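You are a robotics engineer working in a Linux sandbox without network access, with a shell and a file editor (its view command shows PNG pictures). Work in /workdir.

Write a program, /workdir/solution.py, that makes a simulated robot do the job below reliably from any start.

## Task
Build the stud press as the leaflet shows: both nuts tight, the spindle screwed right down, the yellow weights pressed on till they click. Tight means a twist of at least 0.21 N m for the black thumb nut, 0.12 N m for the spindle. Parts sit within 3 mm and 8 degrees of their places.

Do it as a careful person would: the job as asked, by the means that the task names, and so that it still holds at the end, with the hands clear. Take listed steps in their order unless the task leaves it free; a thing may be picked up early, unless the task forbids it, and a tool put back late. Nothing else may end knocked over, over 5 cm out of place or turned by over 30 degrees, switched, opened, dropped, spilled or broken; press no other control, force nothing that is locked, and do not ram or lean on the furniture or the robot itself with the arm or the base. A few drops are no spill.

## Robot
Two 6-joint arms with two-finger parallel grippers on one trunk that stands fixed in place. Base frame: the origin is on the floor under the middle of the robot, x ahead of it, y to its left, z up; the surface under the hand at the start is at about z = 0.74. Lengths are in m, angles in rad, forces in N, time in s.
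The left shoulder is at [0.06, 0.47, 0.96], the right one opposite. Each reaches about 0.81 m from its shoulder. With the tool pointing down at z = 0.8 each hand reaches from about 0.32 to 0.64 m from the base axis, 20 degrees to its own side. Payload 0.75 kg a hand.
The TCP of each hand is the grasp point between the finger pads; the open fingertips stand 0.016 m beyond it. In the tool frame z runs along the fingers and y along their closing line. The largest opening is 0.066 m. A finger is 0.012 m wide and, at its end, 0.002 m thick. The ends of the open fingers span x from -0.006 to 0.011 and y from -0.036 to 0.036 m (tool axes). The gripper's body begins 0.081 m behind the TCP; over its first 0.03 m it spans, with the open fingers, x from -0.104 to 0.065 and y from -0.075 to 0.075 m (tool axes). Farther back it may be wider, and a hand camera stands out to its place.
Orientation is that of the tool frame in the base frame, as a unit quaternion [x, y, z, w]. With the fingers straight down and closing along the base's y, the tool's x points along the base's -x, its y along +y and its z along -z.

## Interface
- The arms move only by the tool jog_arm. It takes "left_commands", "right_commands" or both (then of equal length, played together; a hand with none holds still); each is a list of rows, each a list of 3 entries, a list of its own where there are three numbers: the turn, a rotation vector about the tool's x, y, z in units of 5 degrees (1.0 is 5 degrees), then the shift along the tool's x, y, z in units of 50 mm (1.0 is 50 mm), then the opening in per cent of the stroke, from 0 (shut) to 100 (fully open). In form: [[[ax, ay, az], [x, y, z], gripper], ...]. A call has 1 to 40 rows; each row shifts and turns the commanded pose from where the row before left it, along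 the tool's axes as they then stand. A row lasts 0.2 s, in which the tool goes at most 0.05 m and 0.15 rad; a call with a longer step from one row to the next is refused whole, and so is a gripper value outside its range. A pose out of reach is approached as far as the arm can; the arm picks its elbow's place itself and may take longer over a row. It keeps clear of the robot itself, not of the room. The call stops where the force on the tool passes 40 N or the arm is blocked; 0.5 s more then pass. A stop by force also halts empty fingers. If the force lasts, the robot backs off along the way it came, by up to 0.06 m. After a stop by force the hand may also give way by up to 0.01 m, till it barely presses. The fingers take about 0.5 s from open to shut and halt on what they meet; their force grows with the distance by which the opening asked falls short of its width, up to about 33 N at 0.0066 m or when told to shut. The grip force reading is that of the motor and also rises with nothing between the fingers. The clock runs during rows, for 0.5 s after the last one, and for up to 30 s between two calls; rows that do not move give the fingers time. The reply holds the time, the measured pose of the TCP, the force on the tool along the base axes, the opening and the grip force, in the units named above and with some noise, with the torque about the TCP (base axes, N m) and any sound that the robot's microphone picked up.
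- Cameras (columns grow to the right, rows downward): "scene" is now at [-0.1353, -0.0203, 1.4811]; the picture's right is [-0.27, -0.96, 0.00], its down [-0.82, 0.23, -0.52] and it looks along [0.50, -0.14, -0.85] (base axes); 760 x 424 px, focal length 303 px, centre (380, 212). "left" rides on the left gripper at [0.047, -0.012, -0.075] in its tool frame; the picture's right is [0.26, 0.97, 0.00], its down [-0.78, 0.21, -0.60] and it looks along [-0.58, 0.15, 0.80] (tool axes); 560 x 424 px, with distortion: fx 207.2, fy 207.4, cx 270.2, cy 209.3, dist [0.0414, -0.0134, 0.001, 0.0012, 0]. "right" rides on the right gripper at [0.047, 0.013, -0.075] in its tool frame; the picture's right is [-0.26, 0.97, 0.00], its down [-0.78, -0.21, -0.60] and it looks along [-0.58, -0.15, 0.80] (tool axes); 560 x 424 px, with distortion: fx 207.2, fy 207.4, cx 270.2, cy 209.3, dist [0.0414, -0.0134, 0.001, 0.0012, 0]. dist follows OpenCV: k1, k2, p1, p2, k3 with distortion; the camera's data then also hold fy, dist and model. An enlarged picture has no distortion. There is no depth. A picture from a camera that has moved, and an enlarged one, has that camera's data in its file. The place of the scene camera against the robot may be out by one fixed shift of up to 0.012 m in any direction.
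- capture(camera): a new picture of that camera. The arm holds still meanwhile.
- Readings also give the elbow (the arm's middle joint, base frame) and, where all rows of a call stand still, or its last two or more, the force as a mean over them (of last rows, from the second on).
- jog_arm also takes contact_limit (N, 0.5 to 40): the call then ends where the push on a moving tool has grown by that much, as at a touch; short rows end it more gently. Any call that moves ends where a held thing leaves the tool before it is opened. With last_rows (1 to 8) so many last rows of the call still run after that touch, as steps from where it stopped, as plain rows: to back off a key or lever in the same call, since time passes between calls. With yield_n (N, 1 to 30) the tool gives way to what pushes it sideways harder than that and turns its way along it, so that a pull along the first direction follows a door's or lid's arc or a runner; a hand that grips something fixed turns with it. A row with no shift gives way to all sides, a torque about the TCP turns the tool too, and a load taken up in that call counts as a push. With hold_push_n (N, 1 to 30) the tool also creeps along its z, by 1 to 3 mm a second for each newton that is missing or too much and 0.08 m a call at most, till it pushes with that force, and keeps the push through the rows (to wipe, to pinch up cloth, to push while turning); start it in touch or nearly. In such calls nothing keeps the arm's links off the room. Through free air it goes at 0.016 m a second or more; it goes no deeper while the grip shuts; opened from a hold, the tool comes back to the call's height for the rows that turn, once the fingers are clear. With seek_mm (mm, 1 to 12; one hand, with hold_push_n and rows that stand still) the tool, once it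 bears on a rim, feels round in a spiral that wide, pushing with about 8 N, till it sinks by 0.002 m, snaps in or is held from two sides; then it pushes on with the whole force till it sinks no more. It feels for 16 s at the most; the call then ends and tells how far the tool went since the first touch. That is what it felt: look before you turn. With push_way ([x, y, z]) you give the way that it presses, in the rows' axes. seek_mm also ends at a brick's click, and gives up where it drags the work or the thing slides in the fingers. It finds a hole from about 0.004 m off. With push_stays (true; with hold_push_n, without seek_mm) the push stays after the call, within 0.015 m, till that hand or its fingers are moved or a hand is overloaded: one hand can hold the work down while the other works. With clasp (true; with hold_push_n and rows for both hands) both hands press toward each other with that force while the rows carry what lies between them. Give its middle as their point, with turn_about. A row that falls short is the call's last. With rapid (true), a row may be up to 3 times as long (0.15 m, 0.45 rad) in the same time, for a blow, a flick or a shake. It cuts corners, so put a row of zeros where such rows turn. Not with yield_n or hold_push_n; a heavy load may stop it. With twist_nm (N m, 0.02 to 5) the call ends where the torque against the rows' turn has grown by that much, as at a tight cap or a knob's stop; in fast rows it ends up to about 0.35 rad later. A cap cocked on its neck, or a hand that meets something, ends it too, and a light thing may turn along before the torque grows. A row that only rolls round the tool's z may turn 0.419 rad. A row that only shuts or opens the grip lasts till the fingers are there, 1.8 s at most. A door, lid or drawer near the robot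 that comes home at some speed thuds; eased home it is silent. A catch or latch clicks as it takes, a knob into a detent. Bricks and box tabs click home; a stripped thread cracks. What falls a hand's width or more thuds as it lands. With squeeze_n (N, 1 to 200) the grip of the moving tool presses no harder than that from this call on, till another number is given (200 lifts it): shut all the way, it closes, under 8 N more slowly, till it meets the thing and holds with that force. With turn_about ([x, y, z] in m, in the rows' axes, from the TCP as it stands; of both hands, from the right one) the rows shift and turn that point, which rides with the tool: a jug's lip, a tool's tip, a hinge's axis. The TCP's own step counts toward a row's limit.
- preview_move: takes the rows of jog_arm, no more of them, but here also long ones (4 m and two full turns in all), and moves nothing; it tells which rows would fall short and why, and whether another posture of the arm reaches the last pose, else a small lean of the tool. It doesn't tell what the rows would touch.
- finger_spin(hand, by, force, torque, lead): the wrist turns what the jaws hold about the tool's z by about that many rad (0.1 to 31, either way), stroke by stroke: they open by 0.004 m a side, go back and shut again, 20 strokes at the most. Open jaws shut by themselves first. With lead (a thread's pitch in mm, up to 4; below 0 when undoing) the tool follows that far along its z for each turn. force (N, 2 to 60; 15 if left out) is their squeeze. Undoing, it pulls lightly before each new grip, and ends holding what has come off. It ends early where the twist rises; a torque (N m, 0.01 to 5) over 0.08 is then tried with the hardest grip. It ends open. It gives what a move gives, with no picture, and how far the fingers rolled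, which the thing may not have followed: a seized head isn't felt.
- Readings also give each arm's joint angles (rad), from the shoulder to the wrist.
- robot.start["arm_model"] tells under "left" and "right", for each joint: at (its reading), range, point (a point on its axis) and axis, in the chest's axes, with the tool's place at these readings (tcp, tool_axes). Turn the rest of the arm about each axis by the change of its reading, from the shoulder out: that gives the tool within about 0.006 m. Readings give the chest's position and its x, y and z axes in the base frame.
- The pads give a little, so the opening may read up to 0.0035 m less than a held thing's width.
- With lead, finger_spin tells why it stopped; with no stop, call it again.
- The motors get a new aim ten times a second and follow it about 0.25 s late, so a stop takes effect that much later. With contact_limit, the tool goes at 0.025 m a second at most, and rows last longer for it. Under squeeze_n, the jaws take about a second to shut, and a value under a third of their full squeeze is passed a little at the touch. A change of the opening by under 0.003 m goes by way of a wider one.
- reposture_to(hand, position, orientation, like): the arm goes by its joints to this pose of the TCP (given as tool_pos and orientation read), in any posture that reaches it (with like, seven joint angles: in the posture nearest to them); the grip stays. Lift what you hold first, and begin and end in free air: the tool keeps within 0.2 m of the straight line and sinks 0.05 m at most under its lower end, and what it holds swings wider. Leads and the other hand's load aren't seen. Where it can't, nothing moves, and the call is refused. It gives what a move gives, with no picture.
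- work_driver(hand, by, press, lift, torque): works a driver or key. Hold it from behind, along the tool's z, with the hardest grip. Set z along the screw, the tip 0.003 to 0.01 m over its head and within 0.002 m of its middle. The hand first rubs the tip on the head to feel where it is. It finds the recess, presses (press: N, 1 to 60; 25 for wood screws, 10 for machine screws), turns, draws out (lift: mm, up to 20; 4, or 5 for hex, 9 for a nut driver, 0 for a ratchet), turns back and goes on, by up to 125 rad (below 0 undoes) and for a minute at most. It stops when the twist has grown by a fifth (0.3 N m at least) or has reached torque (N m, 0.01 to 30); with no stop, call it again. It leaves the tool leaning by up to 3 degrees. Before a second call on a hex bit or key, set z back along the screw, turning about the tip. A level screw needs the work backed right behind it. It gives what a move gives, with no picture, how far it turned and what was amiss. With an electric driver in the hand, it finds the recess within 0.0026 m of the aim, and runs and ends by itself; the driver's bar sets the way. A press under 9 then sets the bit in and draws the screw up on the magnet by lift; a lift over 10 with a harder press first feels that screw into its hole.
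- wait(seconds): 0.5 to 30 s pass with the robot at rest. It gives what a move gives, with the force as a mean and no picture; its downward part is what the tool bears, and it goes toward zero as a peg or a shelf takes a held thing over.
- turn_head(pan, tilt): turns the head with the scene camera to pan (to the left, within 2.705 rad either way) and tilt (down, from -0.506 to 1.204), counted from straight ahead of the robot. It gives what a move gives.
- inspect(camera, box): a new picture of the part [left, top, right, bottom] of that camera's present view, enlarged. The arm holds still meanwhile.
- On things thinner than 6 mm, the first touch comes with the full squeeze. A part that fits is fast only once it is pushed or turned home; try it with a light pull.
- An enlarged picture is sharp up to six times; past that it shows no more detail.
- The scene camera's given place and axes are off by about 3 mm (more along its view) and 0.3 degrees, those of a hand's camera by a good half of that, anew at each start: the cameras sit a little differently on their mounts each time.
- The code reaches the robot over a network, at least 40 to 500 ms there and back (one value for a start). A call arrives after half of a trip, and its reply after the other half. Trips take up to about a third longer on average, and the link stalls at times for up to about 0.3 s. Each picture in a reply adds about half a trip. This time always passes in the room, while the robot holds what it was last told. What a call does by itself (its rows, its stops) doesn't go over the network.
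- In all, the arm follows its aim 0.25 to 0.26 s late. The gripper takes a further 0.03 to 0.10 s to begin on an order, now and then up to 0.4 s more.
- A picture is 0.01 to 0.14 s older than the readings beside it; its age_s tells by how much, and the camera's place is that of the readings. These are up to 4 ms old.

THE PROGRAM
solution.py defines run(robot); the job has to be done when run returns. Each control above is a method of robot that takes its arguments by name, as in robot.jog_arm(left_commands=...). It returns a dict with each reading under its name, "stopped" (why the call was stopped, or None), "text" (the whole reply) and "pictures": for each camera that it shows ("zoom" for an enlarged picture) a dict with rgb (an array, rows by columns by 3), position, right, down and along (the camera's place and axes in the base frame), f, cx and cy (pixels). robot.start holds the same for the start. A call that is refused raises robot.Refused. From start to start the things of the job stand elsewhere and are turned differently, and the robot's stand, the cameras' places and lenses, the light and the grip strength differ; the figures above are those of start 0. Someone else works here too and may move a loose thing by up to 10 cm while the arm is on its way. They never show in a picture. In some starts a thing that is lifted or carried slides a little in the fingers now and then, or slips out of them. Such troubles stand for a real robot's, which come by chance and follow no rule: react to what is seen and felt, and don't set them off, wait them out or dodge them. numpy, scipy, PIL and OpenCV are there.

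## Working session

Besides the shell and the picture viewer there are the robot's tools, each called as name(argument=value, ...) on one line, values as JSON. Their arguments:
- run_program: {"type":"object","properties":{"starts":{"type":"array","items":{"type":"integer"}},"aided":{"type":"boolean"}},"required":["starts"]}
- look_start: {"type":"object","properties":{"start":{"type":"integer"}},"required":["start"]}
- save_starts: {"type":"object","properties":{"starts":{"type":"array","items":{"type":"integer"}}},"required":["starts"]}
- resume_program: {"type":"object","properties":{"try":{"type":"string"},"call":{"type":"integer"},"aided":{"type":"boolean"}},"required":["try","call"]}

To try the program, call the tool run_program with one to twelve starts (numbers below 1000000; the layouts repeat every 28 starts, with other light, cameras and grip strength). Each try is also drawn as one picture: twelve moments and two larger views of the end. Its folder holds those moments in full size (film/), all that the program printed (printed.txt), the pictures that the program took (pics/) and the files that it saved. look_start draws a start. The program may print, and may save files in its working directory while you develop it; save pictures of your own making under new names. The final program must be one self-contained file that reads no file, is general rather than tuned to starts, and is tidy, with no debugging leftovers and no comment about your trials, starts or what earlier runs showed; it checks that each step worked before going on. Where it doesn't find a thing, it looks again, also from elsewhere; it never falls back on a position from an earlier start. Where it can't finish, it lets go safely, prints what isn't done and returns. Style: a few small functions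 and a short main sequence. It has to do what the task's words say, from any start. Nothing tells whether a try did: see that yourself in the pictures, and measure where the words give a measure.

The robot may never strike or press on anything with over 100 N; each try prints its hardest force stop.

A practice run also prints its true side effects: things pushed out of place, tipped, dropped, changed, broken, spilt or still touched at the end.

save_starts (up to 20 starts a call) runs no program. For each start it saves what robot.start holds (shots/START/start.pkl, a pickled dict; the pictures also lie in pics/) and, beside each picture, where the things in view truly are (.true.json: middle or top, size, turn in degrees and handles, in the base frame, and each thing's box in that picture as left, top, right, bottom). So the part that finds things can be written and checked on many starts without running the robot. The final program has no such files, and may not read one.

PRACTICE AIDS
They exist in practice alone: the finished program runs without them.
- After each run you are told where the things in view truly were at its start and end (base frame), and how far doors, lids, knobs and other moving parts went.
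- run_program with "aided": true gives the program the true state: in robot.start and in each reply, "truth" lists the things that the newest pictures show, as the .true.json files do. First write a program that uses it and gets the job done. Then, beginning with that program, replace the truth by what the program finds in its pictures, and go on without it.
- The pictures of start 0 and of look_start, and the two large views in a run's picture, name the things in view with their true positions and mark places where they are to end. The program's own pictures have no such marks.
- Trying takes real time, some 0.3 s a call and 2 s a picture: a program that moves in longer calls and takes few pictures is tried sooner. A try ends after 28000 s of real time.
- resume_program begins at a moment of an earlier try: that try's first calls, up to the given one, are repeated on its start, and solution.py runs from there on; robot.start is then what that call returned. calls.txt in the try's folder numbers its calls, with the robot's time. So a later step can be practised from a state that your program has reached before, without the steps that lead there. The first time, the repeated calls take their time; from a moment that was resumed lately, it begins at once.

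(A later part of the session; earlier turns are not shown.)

View /workdir/pics/leaf0.png

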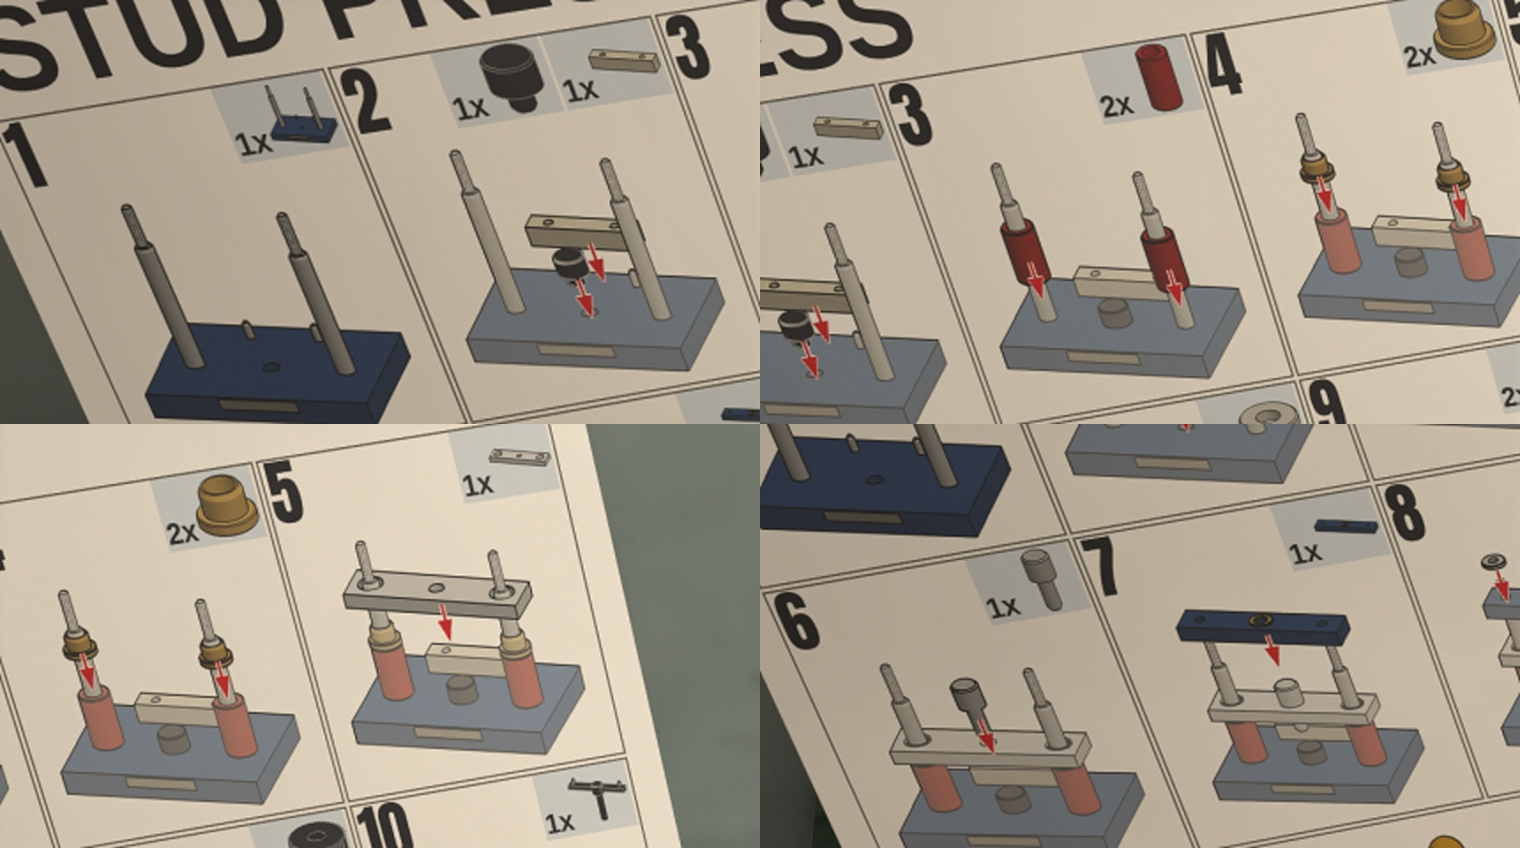

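View /workdir/pics/leaf1.png

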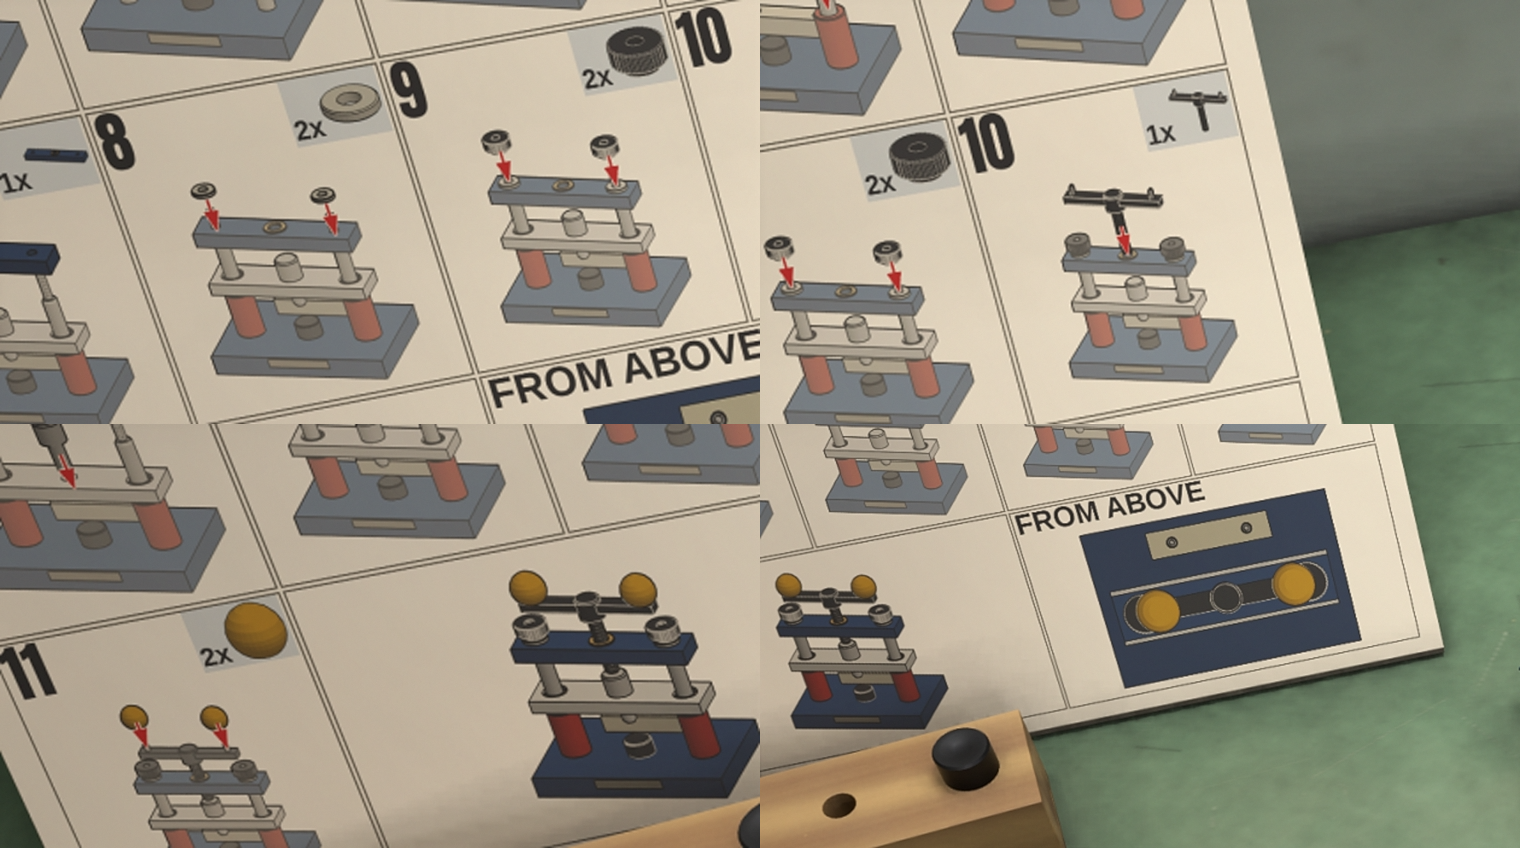

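```bash
cd /workdir; cat > tr.py <<'EOF'
import json,glob,sys,pickle
def things(s):
    T=[]
    for f in sorted(glob.glob(f'shots/{s}/pics/*.true.json')):
        for t in json.load(open(f))['things']:
            if not any(u['name']==t['name'] and u['centre']==t['centre'] for u in T): T.append(t)
    return T
if __name__=='__main__':
  for nm in ['press bed','spindle','steel punch die','black anvil die','ram plate','blue cross bar','white fence bar']:
    print(nm)
    for s in range(int(sys.argv[1]),int(sys.argv[2])):
        for t in things(s):
            if t['name']==nm: print('  ',s,t['centre'],t['yaw'],t['tilt'],t['foot_top_z'], {k:v for k,v in t.items() if k not in('name','centre','yaw','tilt','foot_top_z','box','size')} or '')
EOF
python3 tr.py 0 14
```

```text
press bed
   0 [0.5, -0.135, 0.817] -175.0 0 [0.74, 0.894] 
   1 [0.468, 0.15, 0.817] -88.0 0 [0.74, 0.894] 
   2 [0.462, -0.124, 0.817] -79.0 0 [0.74, 0.894] 
   3 [0.462, 0.0, 0.817] -84.0 0 [0.74, 0.894] 
   4 [0.522, 0.143, 0.817] -82.0 0 [0.74, 0.894] 
   5 [0.338, -0.121, 0.817] -106.0 0 [0.74, 0.894] 
   6 [0.462, 0.045, 0.817] -81.0 0 [0.74, 0.894] 
   7 [0.436, -0.108, 0.817] -109.0 0 [0.74, 0.894] 
   8 [0.422, -0.034, 0.817] -71.0 0 [0.74, 0.894] 
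   9 [0.5, 0.026, 0.817] 85.0 0 [0.74, 0.894] 
   10 [0.511, -0.008, 0.817] -76.0 0 [0.74, 0.894] 
   11 [0.568, -0.11, 0.817] 174.0 0 [0.74, 0.894] 
   12 [0.422, -0.037, 0.817] 70.0 0 [0.74, 0.894] 
   13 [0.397, 0.015, 0.817] 113.0 0 [0.74, 0.894] 
spindle
   0 [0.505, 0.35, 0.751] -57.0 90 [0.74, 0.762] 
   1 [0.526, 0.487, 0.751] -94.0 90 [0.736, 0.766] 
   2 [0.476, 0.314, 0.751] 27.0 90 [0.736, 0.766] 
   3 [0.424, 0.35, 0.751] -175.0 90 [0.74, 0.762] 
   4 [0.557, 0.54, 0.751] -41.0 90 [0.736, 0.766] 
   5 [0.443, 0.244, 0.781] -86.0 0 [0.74, 0.823] 
   6 [0.444, 0.24, 0.761] -51.0 67 [0.712, 0.809] 
   7 [0.521, 0.301, 0.751] -3.0 90 [0.736, 0.766] 
   8 [0.57, 0.291, 0.751] -68.0 90 [0.736, 0.766] 
   9 [0.466, 0.4, 0.751] -106.0 90 [0.74, 0.762] 
   10 [0.596, 0.342, 0.751] -138.0 90 [0.736, 0.766] 
   11 [0.565, 0.344, 0.751] 91.0 90 [0.74, 0.762] 
   12 [0.49, 0.385, 0.751] -20.0 90 [0.736, 0.766] 
   13 [0.487, 0.333, 0.787] 0.0 0 [0.746, 0.829] 
steel punch die
   0 [0.499, 0.249, 0.751] -85.0 90 [0.738, 0.764] 
   1 [0.332, 0.162, 0.765] 101.0 0 [0.74, 0.789] 
   2 [0.455, 0.051, 0.765] 58.0 0 [0.74, 0.789] 
   3 [0.265, 0.133, 0.777] 74.0 0 [0.752, 0.802] 
   4 [0.626, 0.028, 0.765] 142.0 0 [0.74, 0.789] 
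   5 [0.475, 0.016, 0.751] -123.0 90 [0.738, 0.764] 
   6 [0.325, 0.26, 0.765] -10.0 0 [0.74, 0.789] 
   7 [0.446, 0.092, 0.765] 14.0 0 [0.74, 0.789] 
   8 [0.445, 0.314, 0.765] 166.0 0 [0.74, 0.789] 
   9 [0.457, 0.271, 0.765] 107.0 0 [0.74, 0.789] 
   10 [0.32, 0.192, 0.765] 75.0 0 [0.74, 0.789] 
   11 [0.319, 0.255, 0.765] 168.0 0 [0.74, 0.789] 
   12 [0.411, 0.182, 0.765] 89.0 0 [0.74, 0.789] 
   13 [0.43, 0.234, 0.751] -88.0 90 [0.736, 0.766] 
black anvil die
   0 [0.564, 0.163, 0.783] -85.0 0 [0.771, 0.796] 
   1 [0.463, 0.297, 0.783] -101.0 0 [0.771, 0.796] 
   2 [0.529, 0.1, 0.783] -89.0 0 [0.771, 0.796] 
   3 [0.504, 0.168, 0.783] -91.0 0 [0.771, 0.796] 
   4 [0.533, 0.295, 0.783] -83.0 0 [0.771, 0.796] 
   5 [0.424, 0.052, 0.783] -107.0 0 [0.771, 0.796] 
   6 [0.517, 0.207, 0.783] -87.0 0 [0.771, 0.796] 
   7 [0.51, 0.08, 0.783] -90.0 0 [0.771, 0.796] 
   8 [0.578, 0.053, 0.783] -89.0 0 [0.771, 0.796] 
   9 [0.543, 0.206, 0.783] -91.0 0 [0.771, 0.796] 
   10 [0.56, 0.13, 0.783] -90.0 0 [0.771, 0.796] 
   11 [0.535, 0.121, 0.783] -96.0 0 [0.771, 0.796] 
   12 [0.486, 0.149, 0.783] -86.0 0 [0.771, 0.796] 
   13 [0.487, 0.193, 0.783] -90.0 0 [0.771, 0.796] 
ram plate
   0 [0.334, 0.203, 0.746] 82.0 0 [0.74, 0.752] 
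   1 [0.297, 0.325, 0.746] -108.0 0 [0.74, 0.752] 
   2 [0.314, 0.188, 0.746] -99.0 0 [0.74, 0.752] 
   3 [0.283, 0.206, 0.746] -104.0 0 [0.74, 0.752] 
   4 [0.369, 0.278, 0.746] 104.0 0 [0.74, 0.752] 
   5 [0.24, 0.199, 0.746] -48.0 0 [0.74, 0.752] 
   6 [0.348, 0.061, 0.746] -90.0 0 [0.74, 0.752] 
   7 [0.295, 0.241, 0.746] 42.0 0 [0.74, 0.752] 
   8 [0.341, 0.204, 0.746] -94.0 0 [0.74, 0.752] 
   9 [0.339, 0.377, 0.746] -37.0 0 [0.74, 0.752] 
   10 [0.354, 0.063, 0.746] -118.0 0 [0.74, 0.752] 
   11 [0.373, 0.112, 0.746] -102.0 0 [0.74, 0.752] 
   12 [0.342, 0.173, 0.746] 82.0 0 [0.74, 0.752] 
   13 [0.312, 0.439, 0.746] -6.0 0 [0.74, 0.752] 
blue cross bar
   0 [0.414, 0.139, 0.748] 95.0 0 [0.74, 0.756] 
   1 [0.381, 0.352, 0.748] -90.0 0 [0.74, 0.756] 
   2 [0.384, 0.114, 0.748] -95.0 0 [0.74, 0.756] 
   3 [0.396, 0.241, 0.748] -91.0 0 [0.74, 0.756] 
   4 [0.44, 0.352, 0.748] -88.0 0 [0.74, 0.756] 
   5 [0.46, -0.132, 0.748] -93.0 0 [0.74, 0.756] 
   6 [0.401, 0.266, 0.748] -94.0 0 [0.74, 0.756] 
   7 [0.396, 0.091, 0.748] 90.0 0 [0.74, 0.756] 
   8 [0.443, 0.156, 0.748] 113.0 0 [0.74, 0.756] 
   9 [0.351, 0.092, 0.748] -35.0 0 [0.74, 0.756] 
   10 [0.477, 0.306, 0.748] -93.0 0 [0.74, 0.756] 
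   11 [0.444, 0.162, 0.748] 91.0 0 [0.74, 0.756] 
   12 [0.302, 0.321, 0.748] -154.0 0 [0.74, 0.756] 
   13 [0.35, 0.286, 0.748] -89.0 0 [0.74, 0.756] 
white fence bar
   0 [0.684, -0.202, 0.748] -10.0 0 [0.74, 0.756] 
   1 [0.314, -0.114, 0.748] 131.0 0 [0.74, 0.756] 
   2 [0.303, -0.077, 0.748] 151.0 0 [0.74, 0.756] 
   3 [0.322, -0.002, 0.748] -88.0 0 [0.74, 0.756] 
   4 [0.42, 0.088, 0.748] 105.0 0 [0.74, 0.756] 
   5 [0.416, -0.312, 0.748] 46.0 0 [0.74, 0.756] 
   6 [0.654, -0.087, 0.748] 96.0 0 [0.74, 0.756] 
   7 [0.297, 0.058, 0.748] -170.0 0 [0.74, 0.756] 
   8 [0.501, -0.28, 0.748] 108.0 0 [0.74, 0.756] 
   9 [0.33, -0.056, 0.748] -118.0 0 [0.74, 0.756] 
   10 [0.342, -0.196, 0.748] -70.0 0 [0.74, 0.756] 
   11 [0.305, 0.159, 0.748] 78.0 0 [0.74, 0.756] 
   12 [0.414, -0.2, 0.748] 81.0 0 [0.74, 0.756] 
   13 [0.273, 0.095, 0.748] 98.0 0 [0.74, 0.756] 
```

```bash
cd /workdir; cat > solution.py <<'EOF'
import numpy as np, pickle, time, os
def proj(c,p):
    d=np.array(p)-c['position']
    z=d@c['along']
    return np.array([c['cx']+c['f']*(d@c['right'])/z, c['cy']+c['f']*(d@c['down'])/z])
def run(robot):
    t0=time.time()
    print(os.getcwd(), os.path.exists('/workdir/tr.py'))
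    s=robot.start
    r=robot.reposture_to(hand='left',position=[0.24,0.47,1.10],orientation=[0,1,0,0])
    r=robot.reposture_to(hand='right',position=[0.24,-0.47,1.10],orientation=[0,1,0,0])
    r=robot.turn_head(pan=0,tilt=0.9)
    print(time.time()-t0)
    r=robot.capture(camera='scene')
    c=r['pictures']['scene']
    out=[r]
    for x in (0.62,0.35):
        for y in (0.48,0.17,-0.14,-0.45):
            u,v=proj(c,[x,y,0.75])
            r=robot.inspect(camera='scene',box=[int(u-64),int(v-36),int(u+64),int(v+36)])
            out.append(r)
    print(time.time()-t0)
    pickle.dump(out,open('survey.pkl','wb'))
EOF
```

```text
(no output)
```

run_program(starts=[0,1,2,3,4,5,6], aided=true)

```text
start 0: the program ran to its end; ended at 6 s after 12 calls; force stops 0; side effects: none; picture: runs/004_start0/film.png
truly, at the start (base frame, m): press bed middle [0.5, -0.135, 0.817], turned -175.0 degrees; black anvil die middle [0.564, 0.163, 0.783], turned -85.0 degrees; white fence bar middle [0.684, -0.202, 0.748], turned -10.0 degrees; ram plate middle [0.334, 0.203, 0.746], turned 82.0 degrees; steel punch die middle [0.499, 0.249, 0.751], turned -85.0 degrees; blue cross bar middle [0.414, 0.139, 0.748], turned 95.0 degrees; red rubber spring middle [0.584, -0.332, 0.762], turned -172.0 degrees; brass guide bush middle [0.32, -0.074, 0.748], turned -71.0 degrees; thick washer middle [0.358, -0.263, 0.755], turned -99.0 degrees; red rubber spring middle [0.432, -0.424, 0.762], turned 6.0 degrees; brass guide bush middle [0.626, -0.268, 0.748], turned 83.0 degrees; thick washer middle [0.413, -0.271, 0.755], turned -99.0 degrees; black thumb nut middle [0.302, -0.147, 0.747], turned 155.0 degrees; black thumb nut middle [0.48, -0.29, 0.747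], turned 124.0 degrees; spindle middle [0.505, 0.35, 0.751], turned -57.0 degrees; yellow fly weight middle [0.509, -0.379, 0.753], turned -164.0 degrees
truly, at the end (base frame, m): press bed middle [0.5, -0.135, 0.817], turned -175.0 degrees; black anvil die middle [0.564, 0.163, 0.783], turned -85.0 degrees; white fence bar middle [0.684, -0.202, 0.748], turned -10.0 degrees; ram plate middle [0.334, 0.203, 0.746], turned 82.0 degrees; steel punch die middle [0.499, 0.249, 0.751], turned -85.0 degrees; blue cross bar middle [0.414, 0.139, 0.748], turned 95.0 degrees; red rubber spring middle [0.584, -0.332, 0.762], turned -172.0 degrees; brass guide bush middle [0.32, -0.074, 0.748], turned -71.0 degrees; thick washer middle [0.358, -0.263, 0.755], turned -99.0 degrees; red rubber spring middle [0.432, -0.424, 0.762], turned 6.0 degrees; brass guide bush middle [0.626, -0.268, 0.748], turned 83.0 degrees; thick washer middle [0.413, -0.271, 0.755], turned -99.0 degrees; black thumb nut middle [0.302, -0.147, 0.747], turned 155.0 degrees; black thumb nut middle [0.48, -0.29, 0.747], turned 124.0 degrees; spindle middle [0.505, 0.35, 0.751], turned -57.0 degrees; yellow fly weight middle [0.509, -0.379, 0.753], turned -164.0 degrees
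/workdir/runs/004_start0 True
2.4847652912139893
8.854885339736938

start 1: the program ran to its end; ended at 10 s after 12 calls; force stops 0; side effects: none; picture: runs/004_start1/film.png
truly, at the start (base frame, m): press bed middle [0.468, 0.15, 0.817], turned -88.0 degrees; black anvil die middle [0.463, 0.297, 0.783], turned -101.0 degrees; white fence bar middle [0.314, -0.114, 0.748], turned 131.0 degrees; ram plate middle [0.297, 0.325, 0.746], turned -108.0 degrees; steel punch die middle [0.332, 0.162, 0.765], turned 101.0 degrees; blue cross bar middle [0.381, 0.352, 0.748], turned -90.0 degrees; red rubber spring middle [0.461, -0.055, 0.762], turned -107.0 degrees; brass guide bush middle [0.56, 0.006, 0.748], turned 32.0 degrees; thick washer middle [0.256, -0.196, 0.755], turned -109.0 degrees; red rubber spring middle [0.507, 0.01, 0.762], turned -41.0 degrees; brass guide bush middle [0.363, 0.072, 0.748], turned -84.0 degrees; thick washer middle [0.309, -0.215, 0.755], turned -109.0 degrees; black thumb nut middle [0.338, -0.005, 0.747], turned 139.0 degrees; black thumb nut middle [0.394, -0.133, 0.747], turned 116.0 degrees; spindle middle [0.526, 0.487, 0.751], turned -94.0 degrees; yellow fly weight middle [0.422, -0.241, 0.753], turned -159.0 degrees
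truly, at the end (base frame, m): press bed middle [0.468, 0.15, 0.817], turned -88.0 degrees; black anvil die middle [0.463, 0.297, 0.783], turned -101.0 degrees; white fence bar middle [0.314, -0.114, 0.748], turned 131.0 degrees; ram plate middle [0.297, 0.325, 0.746], turned -108.0 degrees; steel punch die middle [0.332, 0.162, 0.765], turned 101.0 degrees; blue cross bar middle [0.381, 0.352, 0.748], turned -90.0 degrees; red rubber spring middle [0.461, -0.055, 0.762], turned -107.0 degrees; brass guide bush middle [0.56, 0.006, 0.748], turned 32.0 degrees; thick washer middle [0.256, -0.196, 0.755], turned -109.0 degrees; red rubber spring middle [0.507, 0.01, 0.762], turned -41.0 degrees; brass guide bush middle [0.363, 0.072, 0.748], turned -84.0 degrees; thick washer middle [0.309, -0.215, 0.755], turned -109.0 degrees; black thumb nut middle [0.338, -0.005, 0.747], turned 139.0 degrees; black thumb nut middle [0.394, -0.133, 0.747], turned 116.0 degrees; spindle middle [0.526, 0.487, 0.751], turned -94.0 degrees; yellow fly weight middle [0.422, -0.241, 0.753], turned -159.0 degrees
/workdir/runs/004_start1 True
3.013688802719116
11.447988748550415

start 2: the program ran to its end; ended at 10 s after 12 calls; force stops 0; side effects: none; picture: runs/004_start2/film.png
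truly, at the start (base frame, m): press bed middle [0.462, -0.124, 0.817], turned -79.0 degrees; black anvil die middle [0.529, 0.1, 0.783], turned -89.0 degrees; white fence bar middle [0.303, -0.077, 0.748], turned 151.0 degrees; ram plate middle [0.314, 0.188, 0.746], turned -99.0 degrees; steel punch die middle [0.455, 0.051, 0.765], turned 58.0 degrees; blue cross bar middle [0.384, 0.114, 0.748], turned -95.0 degrees; red rubber spring middle [0.303, -0.215, 0.762], turned 68.0 degrees; brass guide bush middle [0.587, -0.144, 0.748], turned 51.0 degrees; thick washer middle [0.325, -0.456, 0.755], turned -72.0 degrees; red rubber spring middle [0.406, -0.332, 0.762], turned 147.0 degrees; brass guide bush middle [0.288, -0.157, 0.748], turned 67.0 degrees; thick washer middle [0.379, -0.438, 0.755], turned -72.0 degrees; black thumb nut middle [0.305, -0.296, 0.747], turned -158.0 degrees; black thumb nut middle [0.435, -0.274, 0.747], turned 3.0 degrees; spindle middle [0.476, 0.314, 0.751], turned 27.0 degrees; yellow fly weight middle [0.458, -0.466, 0.753], turned -145.0 degrees
truly, at the end (base frame, m): press bed middle [0.462, -0.124, 0.817], turned -79.0 degrees; black anvil die middle [0.529, 0.1, 0.783], turned -89.0 degrees; white fence bar middle [0.303, -0.077, 0.748], turned 151.0 degrees; ram plate middle [0.314, 0.188, 0.746], turned -99.0 degrees; steel punch die middle [0.455, 0.051, 0.765], turned 58.0 degrees; blue cross bar middle [0.384, 0.114, 0.748], turned -95.0 degrees; red rubber spring middle [0.303, -0.215, 0.762], turned 68.0 degrees; brass guide bush middle [0.587, -0.144, 0.748], turned 51.0 degrees; thick washer middle [0.325, -0.456, 0.755], turned -72.0 degrees; red rubber spring middle [0.406, -0.332, 0.762], turned 147.0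 degrees; brass guide bush middle [0.288, -0.157, 0.748], turned 67.0 degrees; thick washer middle [0.379, -0.438, 0.755], turned -72.0 degrees; black thumb nut middle [0.305, -0.296, 0.747], turned -158.0 degrees; black thumb nut middle [0.435, -0.274, 0.747], turned 3.0 degrees; spindle middle [0.476, 0.314, 0.751], turned 27.0 degrees; yellow fly weight middle [0.458, -0.466, 0.753], turned -145.0 degrees
/workdir/runs/004_start2 True
2.6209661960601807
10.54117488861084

start 3: the program ran to its end; ended at 7 s after 12 calls; force stops 0; side effects: none; picture: runs/004_start3/film.png
truly, at the start (base frame, m): press bed middle [0.462, 0.0, 0.817], turned -84.0 degrees; black anvil die middle [0.504, 0.168, 0.783], turned -91.0 degrees; white fence bar middle [0.322, -0.002, 0.748], turned -88.0 degrees; ram plate middle [0.283, 0.206, 0.746], turned -104.0 degrees; steel punch die middle [0.265, 0.133, 0.777], turned 74.0 degrees; blue cross bar middle [0.396, 0.241, 0.748], turned -91.0 degrees; red rubber spring middle [0.334, -0.258, 0.762], turned 153.0 degrees; brass guide bush middle [0.472, -0.303, 0.748], turned -131.0 degrees; thick washer middle [0.278, -0.399, 0.755], turned -56.0 degrees; red rubber spring middle [0.474, -0.138, 0.762], turned -35.0 degrees; brass guide bush middle [0.401, -0.182, 0.748], turned -93.0 degrees; thick washer middle [0.324, -0.368, 0.755], turned -56.0 degrees; black thumb nut middle [0.347, -0.089, 0.747], turned 51.0 degrees; black thumb nut middle [0.262, -0.187, 0.747], turned -178.0 degrees; spindle middle [0.424, 0.35, 0.751], turned -175.0 degrees; yellow fly weight middle [0.565, -0.303, 0.753], turned 114.0 degrees
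truly, at the end (base frame, m): press bed middle [0.462, 0.0, 0.817], turned -84.0 degrees; black anvil die middle [0.504, 0.168, 0.783], turned -91.0 degrees; white fence bar middle [0.322, -0.002, 0.748], turned -88.0 degrees; ram plate middle [0.283, 0.206, 0.746], turned -104.0 degrees; steel punch die middle [0.265, 0.133, 0.777], turned 74.0 degrees; blue cross bar middle [0.396, 0.241, 0.748], turned -91.0 degrees; red rubber spring middle [0.334, -0.258, 0.762], turned 153.0 degrees; brass guide bush middle [0.472, -0.303, 0.748], turned -131.0 degrees; thick washer middle [0.278, -0.399, 0.755], turned -56.0 degrees; red rubber spring middle [0.474, -0.138, 0.762], turned -35.0 degrees; brass guide bush middle [0.401, -0.182, 0.748], turned -93.0 degrees; thick washer middle [0.324, -0.368, 0.755], turned -56.0 degrees; black thumb nut middle [0.347, -0.089, 0.747], turned 51.0 degrees; black thumb nut middle [0.262, -0.187, 0.747], turned -178.0 degrees; spindle middle [0.424, 0.35, 0.751], turned -175.0 degrees; yellow fly weight middle [0.565, -0.303, 0.753], turned 114.0 degrees
/workdir/runs/004_start3 True
2.7689387798309326
10.990715980529785

start 4: the program ran to its end; ended at 11 s after 12 calls; force stops 0; side effects: none; picture: runs/004_start4/film.png
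truly, at the start (base frame, m): press bed middle [0.522, 0.143, 0.817], turned -82.0 degrees; black anvil die middle [0.533, 0.295, 0.783], turned -83.0 degrees; white fence bar middle [0.42, 0.088, 0.748], turned 105.0 degrees; ram plate middle [0.369, 0.278, 0.746], turned 104.0 degrees; steel punch die middle [0.626, 0.028, 0.765], turned 142.0 degrees; blue cross bar middle [0.44, 0.352, 0.748], turned -88.0 degrees; red rubber spring middle [0.371, -0.06, 0.762], turned -176.0 degrees; brass guide bush middle [0.573, 0.004, 0.748], turned 15.0 degrees; thick washer middle [0.423, -0.214, 0.755], turned -84.0 degrees; red rubber spring middle [0.638, -0.105, 0.762], turned 28.0 degrees; brass guide bush middle [0.456, -0.046, 0.748], turned -78.0 degrees; thick washer middle [0.479, -0.209, 0.755], turned -84.0 degrees; black thumb nut middle [0.306, -0.025, 0.747], turned 15.0 degrees; black thumb nut middle [0.319, -0.096, 0.747], turned -166.0 degrees; spindle middle [0.557, 0.54, 0.751], turned -41.0 degrees; yellow fly weight middle [0.579, -0.223, 0.753], turned 133.0 degrees
truly, at the end (base frame, m): press bed middle [0.522, 0.143, 0.817], turned -82.0 degrees; black anvil die middle [0.533, 0.295, 0.783], turned -83.0 degrees; white fence bar middle [0.42, 0.088, 0.748], turned 105.0 degrees; ram plate middle [0.369, 0.278, 0.746], turned 104.0 degrees; steel punch die middle [0.626, 0.028, 0.765], turned 142.0 degrees; blue cross bar middle [0.44, 0.352, 0.748], turned -88.0 degrees; red rubber spring middle [0.371, -0.06, 0.762], turned -176.0 degrees; brass guide bush middle [0.573, 0.004, 0.748], turned 15.0 degrees; red rubber spring middle [0.638, -0.105, 0.762], turned 28.0 degrees; brass guide bush middle [0.456, -0.046, 0.748], turned -78.0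 degrees; black thumb nut middle [0.306, -0.025, 0.747], turned 15.0 degrees; black thumb nut middle [0.319, -0.096, 0.747], turned -166.0 degrees; spindle middle [0.557, 0.54, 0.751], turned -41.0 degrees; yellow fly weight middle [0.579, -0.223, 0.753], turned 133.0 degrees; yellow fly weight middle [0.515, -0.108, 0.753], turned -1.0 degrees; hip section middle [0.36, -0.51, 0.758], turned -90.0 degrees
/workdir/runs/004_start4 True
3.5524230003356934
12.976560592651367

start 5: the program ran to its end; ended at 8 s after 12 calls; force stops 0; side effects: none; picture: runs/004_start5/film.png
truly, at the start (base frame, m): press bed middle [0.338, -0.121, 0.817], turned -106.0 degrees; black anvil die middle [0.424, 0.052, 0.783], turned -107.0 degrees; white fence bar middle [0.416, -0.312, 0.748], turned 46.0 degrees; ram plate middle [0.24, 0.199, 0.746], turned -48.0 degrees; steel punch die middle [0.475, 0.016, 0.751], turned -123.0 degrees; blue cross bar middle [0.46, -0.132, 0.748], turned -93.0 degrees; red rubber spring middle [0.392, -0.385, 0.762], turned -152.0 degrees; brass guide bush middle [0.51, -0.313, 0.748], turned 132.0 degrees; thick washer middle [0.255, -0.444, 0.755], turned -95.0 degrees; red rubber spring middle [0.59, -0.217, 0.762], turned -139.0 degrees; brass guide bush middle [0.308, -0.383, 0.748], turned -161.0 degrees; thick washer middle [0.31, -0.449, 0.755], turned -95.0 degrees; black thumb nut middle [0.24, -0.254, 0.747], turned -162.0 degrees; black thumb nut middle [0.315, -0.282, 0.747], turned 32.0 degrees; spindle middle [0.443, 0.244, 0.781], turned -86.0 degrees; yellow fly weight middle [0.388, -0.521, 0.753], turned -106.0 degrees
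truly, at the end (base frame, m): press bed middle [0.338, -0.121, 0.817], turned -106.0 degrees; black anvil die middle [0.424, 0.052, 0.783], turned -107.0 degrees; white fence bar middle [0.416, -0.312, 0.748], turned 46.0 degrees; ram plate middle [0.24, 0.199, 0.746], turned -48.0 degrees; steel punch die middle [0.475, 0.016, 0.751], turned -123.0 degrees; blue cross bar middle [0.46, -0.132, 0.748], turned -93.0 degrees; red rubber spring middle [0.392, -0.385, 0.762], turned -152.0 degrees; brass guide bush middle [0.51, -0.313, 0.748], turned 132.0 degrees; thick washer middle [0.255, -0.444, 0.755], turned -95.0 degrees; red rubber spring middle [0.59, -0.217, 0.762], turned -139.0 degrees; brass guide bush middle [0.308, -0.383, 0.748], turned -161.0 degrees; thick washer middle [0.31, -0.449, 0.755], turned -95.0 degrees; black thumb nut middle [0.24, -0.254, 0.747], turned -162.0 degrees; black thumb nut middle [0.315, -0.282, 0.747], turned 32.0 degrees; spindle middle [0.443, 0.244, 0.781], turned -86.0 degrees; yellow fly weight middle [0.388, -0.521, 0.753], turned -106.0 degrees
/workdir/runs/004_start5 True
2.9237451553344727
10.209186315536499

start 6: the program ran to its end; ended at 6 s after 12 calls; force stops 0; side effects: none; picture: runs/004_start6/film.png
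truly, at the start (base frame, m): press bed middle [0.462, 0.045, 0.817], turned -81.0 degrees; black anvil die middle [0.517, 0.207, 0.783], turned -87.0 degrees; white fence bar middle [0.654, -0.087, 0.748], turned 96.0 degrees; ram plate middle [0.348, 0.061, 0.746], turned -90.0 degrees; steel punch die middle [0.325, 0.26, 0.765], turned -10.0 degrees; blue cross bar middle [0.401, 0.266, 0.748], turned -94.0 degrees; red rubber spring middle [0.283, -0.024, 0.762], turned 74.0 degrees; brass guide bush middle [0.369, -0.099, 0.748], turned 8.0 degrees; thick washer middle [0.385, -0.274, 0.755], turned -91.0 degrees; red rubber spring middle [0.327, -0.314, 0.762], turned 164.0 degrees; brass guide bush middle [0.588, -0.05, 0.748], turned 98.0 degrees; thick washer middle [0.441, -0.275, 0.755], turned -91.0 degrees; black thumb nut middle [0.412, -0.152, 0.747], turned 39.0 degrees; black thumb nut middle [0.328, -0.25, 0.747], turned -11.0 degrees; spindle middle [0.444, 0.24, 0.761], turned -51.0 degrees; yellow fly weight middle [0.4, -0.342, 0.753], turned -26.0 degrees
truly, at the end (base frame, m): press bed middle [0.462, 0.045, 0.817], turned -81.0 degrees; black anvil die middle [0.517, 0.207, 0.783], turned -87.0 degrees; white fence bar middle [0.654, -0.087, 0.748], turned 96.0 degrees; ram plate middle [0.348, 0.061, 0.746], turned -90.0 degrees; steel punch die middle [0.325, 0.26, 0.765], turned -10.0 degrees; blue cross bar middle [0.401, 0.266, 0.748], turned -94.0 degrees; red rubber spring middle [0.283, -0.024, 0.762], turned 74.0 degrees; brass guide bush middle [0.369, -0.099, 0.748], turned 8.0 degrees; thick washer middle [0.385, -0.274, 0.755], turned -91.0 degrees; red rubber spring middle [0.327, -0.314, 0.762], turned 164.0 degrees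; brass guide bush middle [0.588, -0.05, 0.748], turned 98.0 degrees; thick washer middle [0.441, -0.275, 0.755], turned -91.0 degrees; black thumb nut middle [0.412, -0.152, 0.747], turned 39.0 degrees; black thumb nut middle [0.328, -0.25, 0.747], turned -11.0 degrees; spindle middle [0.444, 0.24, 0.761], turned -51.0 degrees; yellow fly weight middle [0.4, -0.342, 0.753], turned -26.0 degrees
/workdir/runs/004_start6 True
2.4627280235290527
9.908056020736694
```

```bash
cd /workdir; ls runs runs/*start6; cat runs/*start6/printed.txt
```

```text
runs:
001_start0
003_start0
004_start0
004_start1
004_start2
004_start3
004_start4
004_start5
004_start6

runs/004_start6:
calls.txt
film
film.png
pics
printed.txt
solution.py
survey.pkl
/workdir/runs/004_start6 True
2.4627280235290527
9.908056020736694
```

```bash
cd /workdir; cat > ortho.py <<'EOF'
import numpy as np, pickle, cv2, sys, glob
def ortho(pics,z=0.74,res=0.0008,x0=0.78,x1=0.18,y0=0.66,y1=-0.62):
    xs=np.arange(x0,x1,-res); ys=np.arange(y0,y1,-res)
    X,Y=np.meshgrid(xs,ys,indexing='ij')
    P=np.stack([X,Y,np.full_like(X,z)],-1)
    out=np.zeros(X.shape+(3,),np.uint8)
    for c in pics:
        d=P-c['position']; w=d@c['along']
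        u=(c['cx']+c['f']*(d@c['right'])/w).astype(np.float32); v=(c['cy']+c['f']*(d@c['down'])/w).astype(np.float32)
        h,wd=c['rgb'].shape[:2]
        ok=(u>=0)&(u<=wd-1)&(v>=0)&(v<=h-1)
        im=cv2.remap(c['rgb'],u,v,cv2.INTER_LINEAR)
        out[ok]=im[ok]
    return out
if __name__=='__main__':
    ims=[]
    for d in sys.argv[1:]:
        o=pickle.load(open(d+'/survey.pkl','rb'))
        pics=[list(r['pictures'].values())[0] for r in o]
        ims.append(ortho(pics))
    cv2.imwrite('pics/o.png',np.vstack(ims)[...,::-1])
EOF
python3 ortho.py runs/004_start5 runs/004_start6
```

```text
(no output)
```

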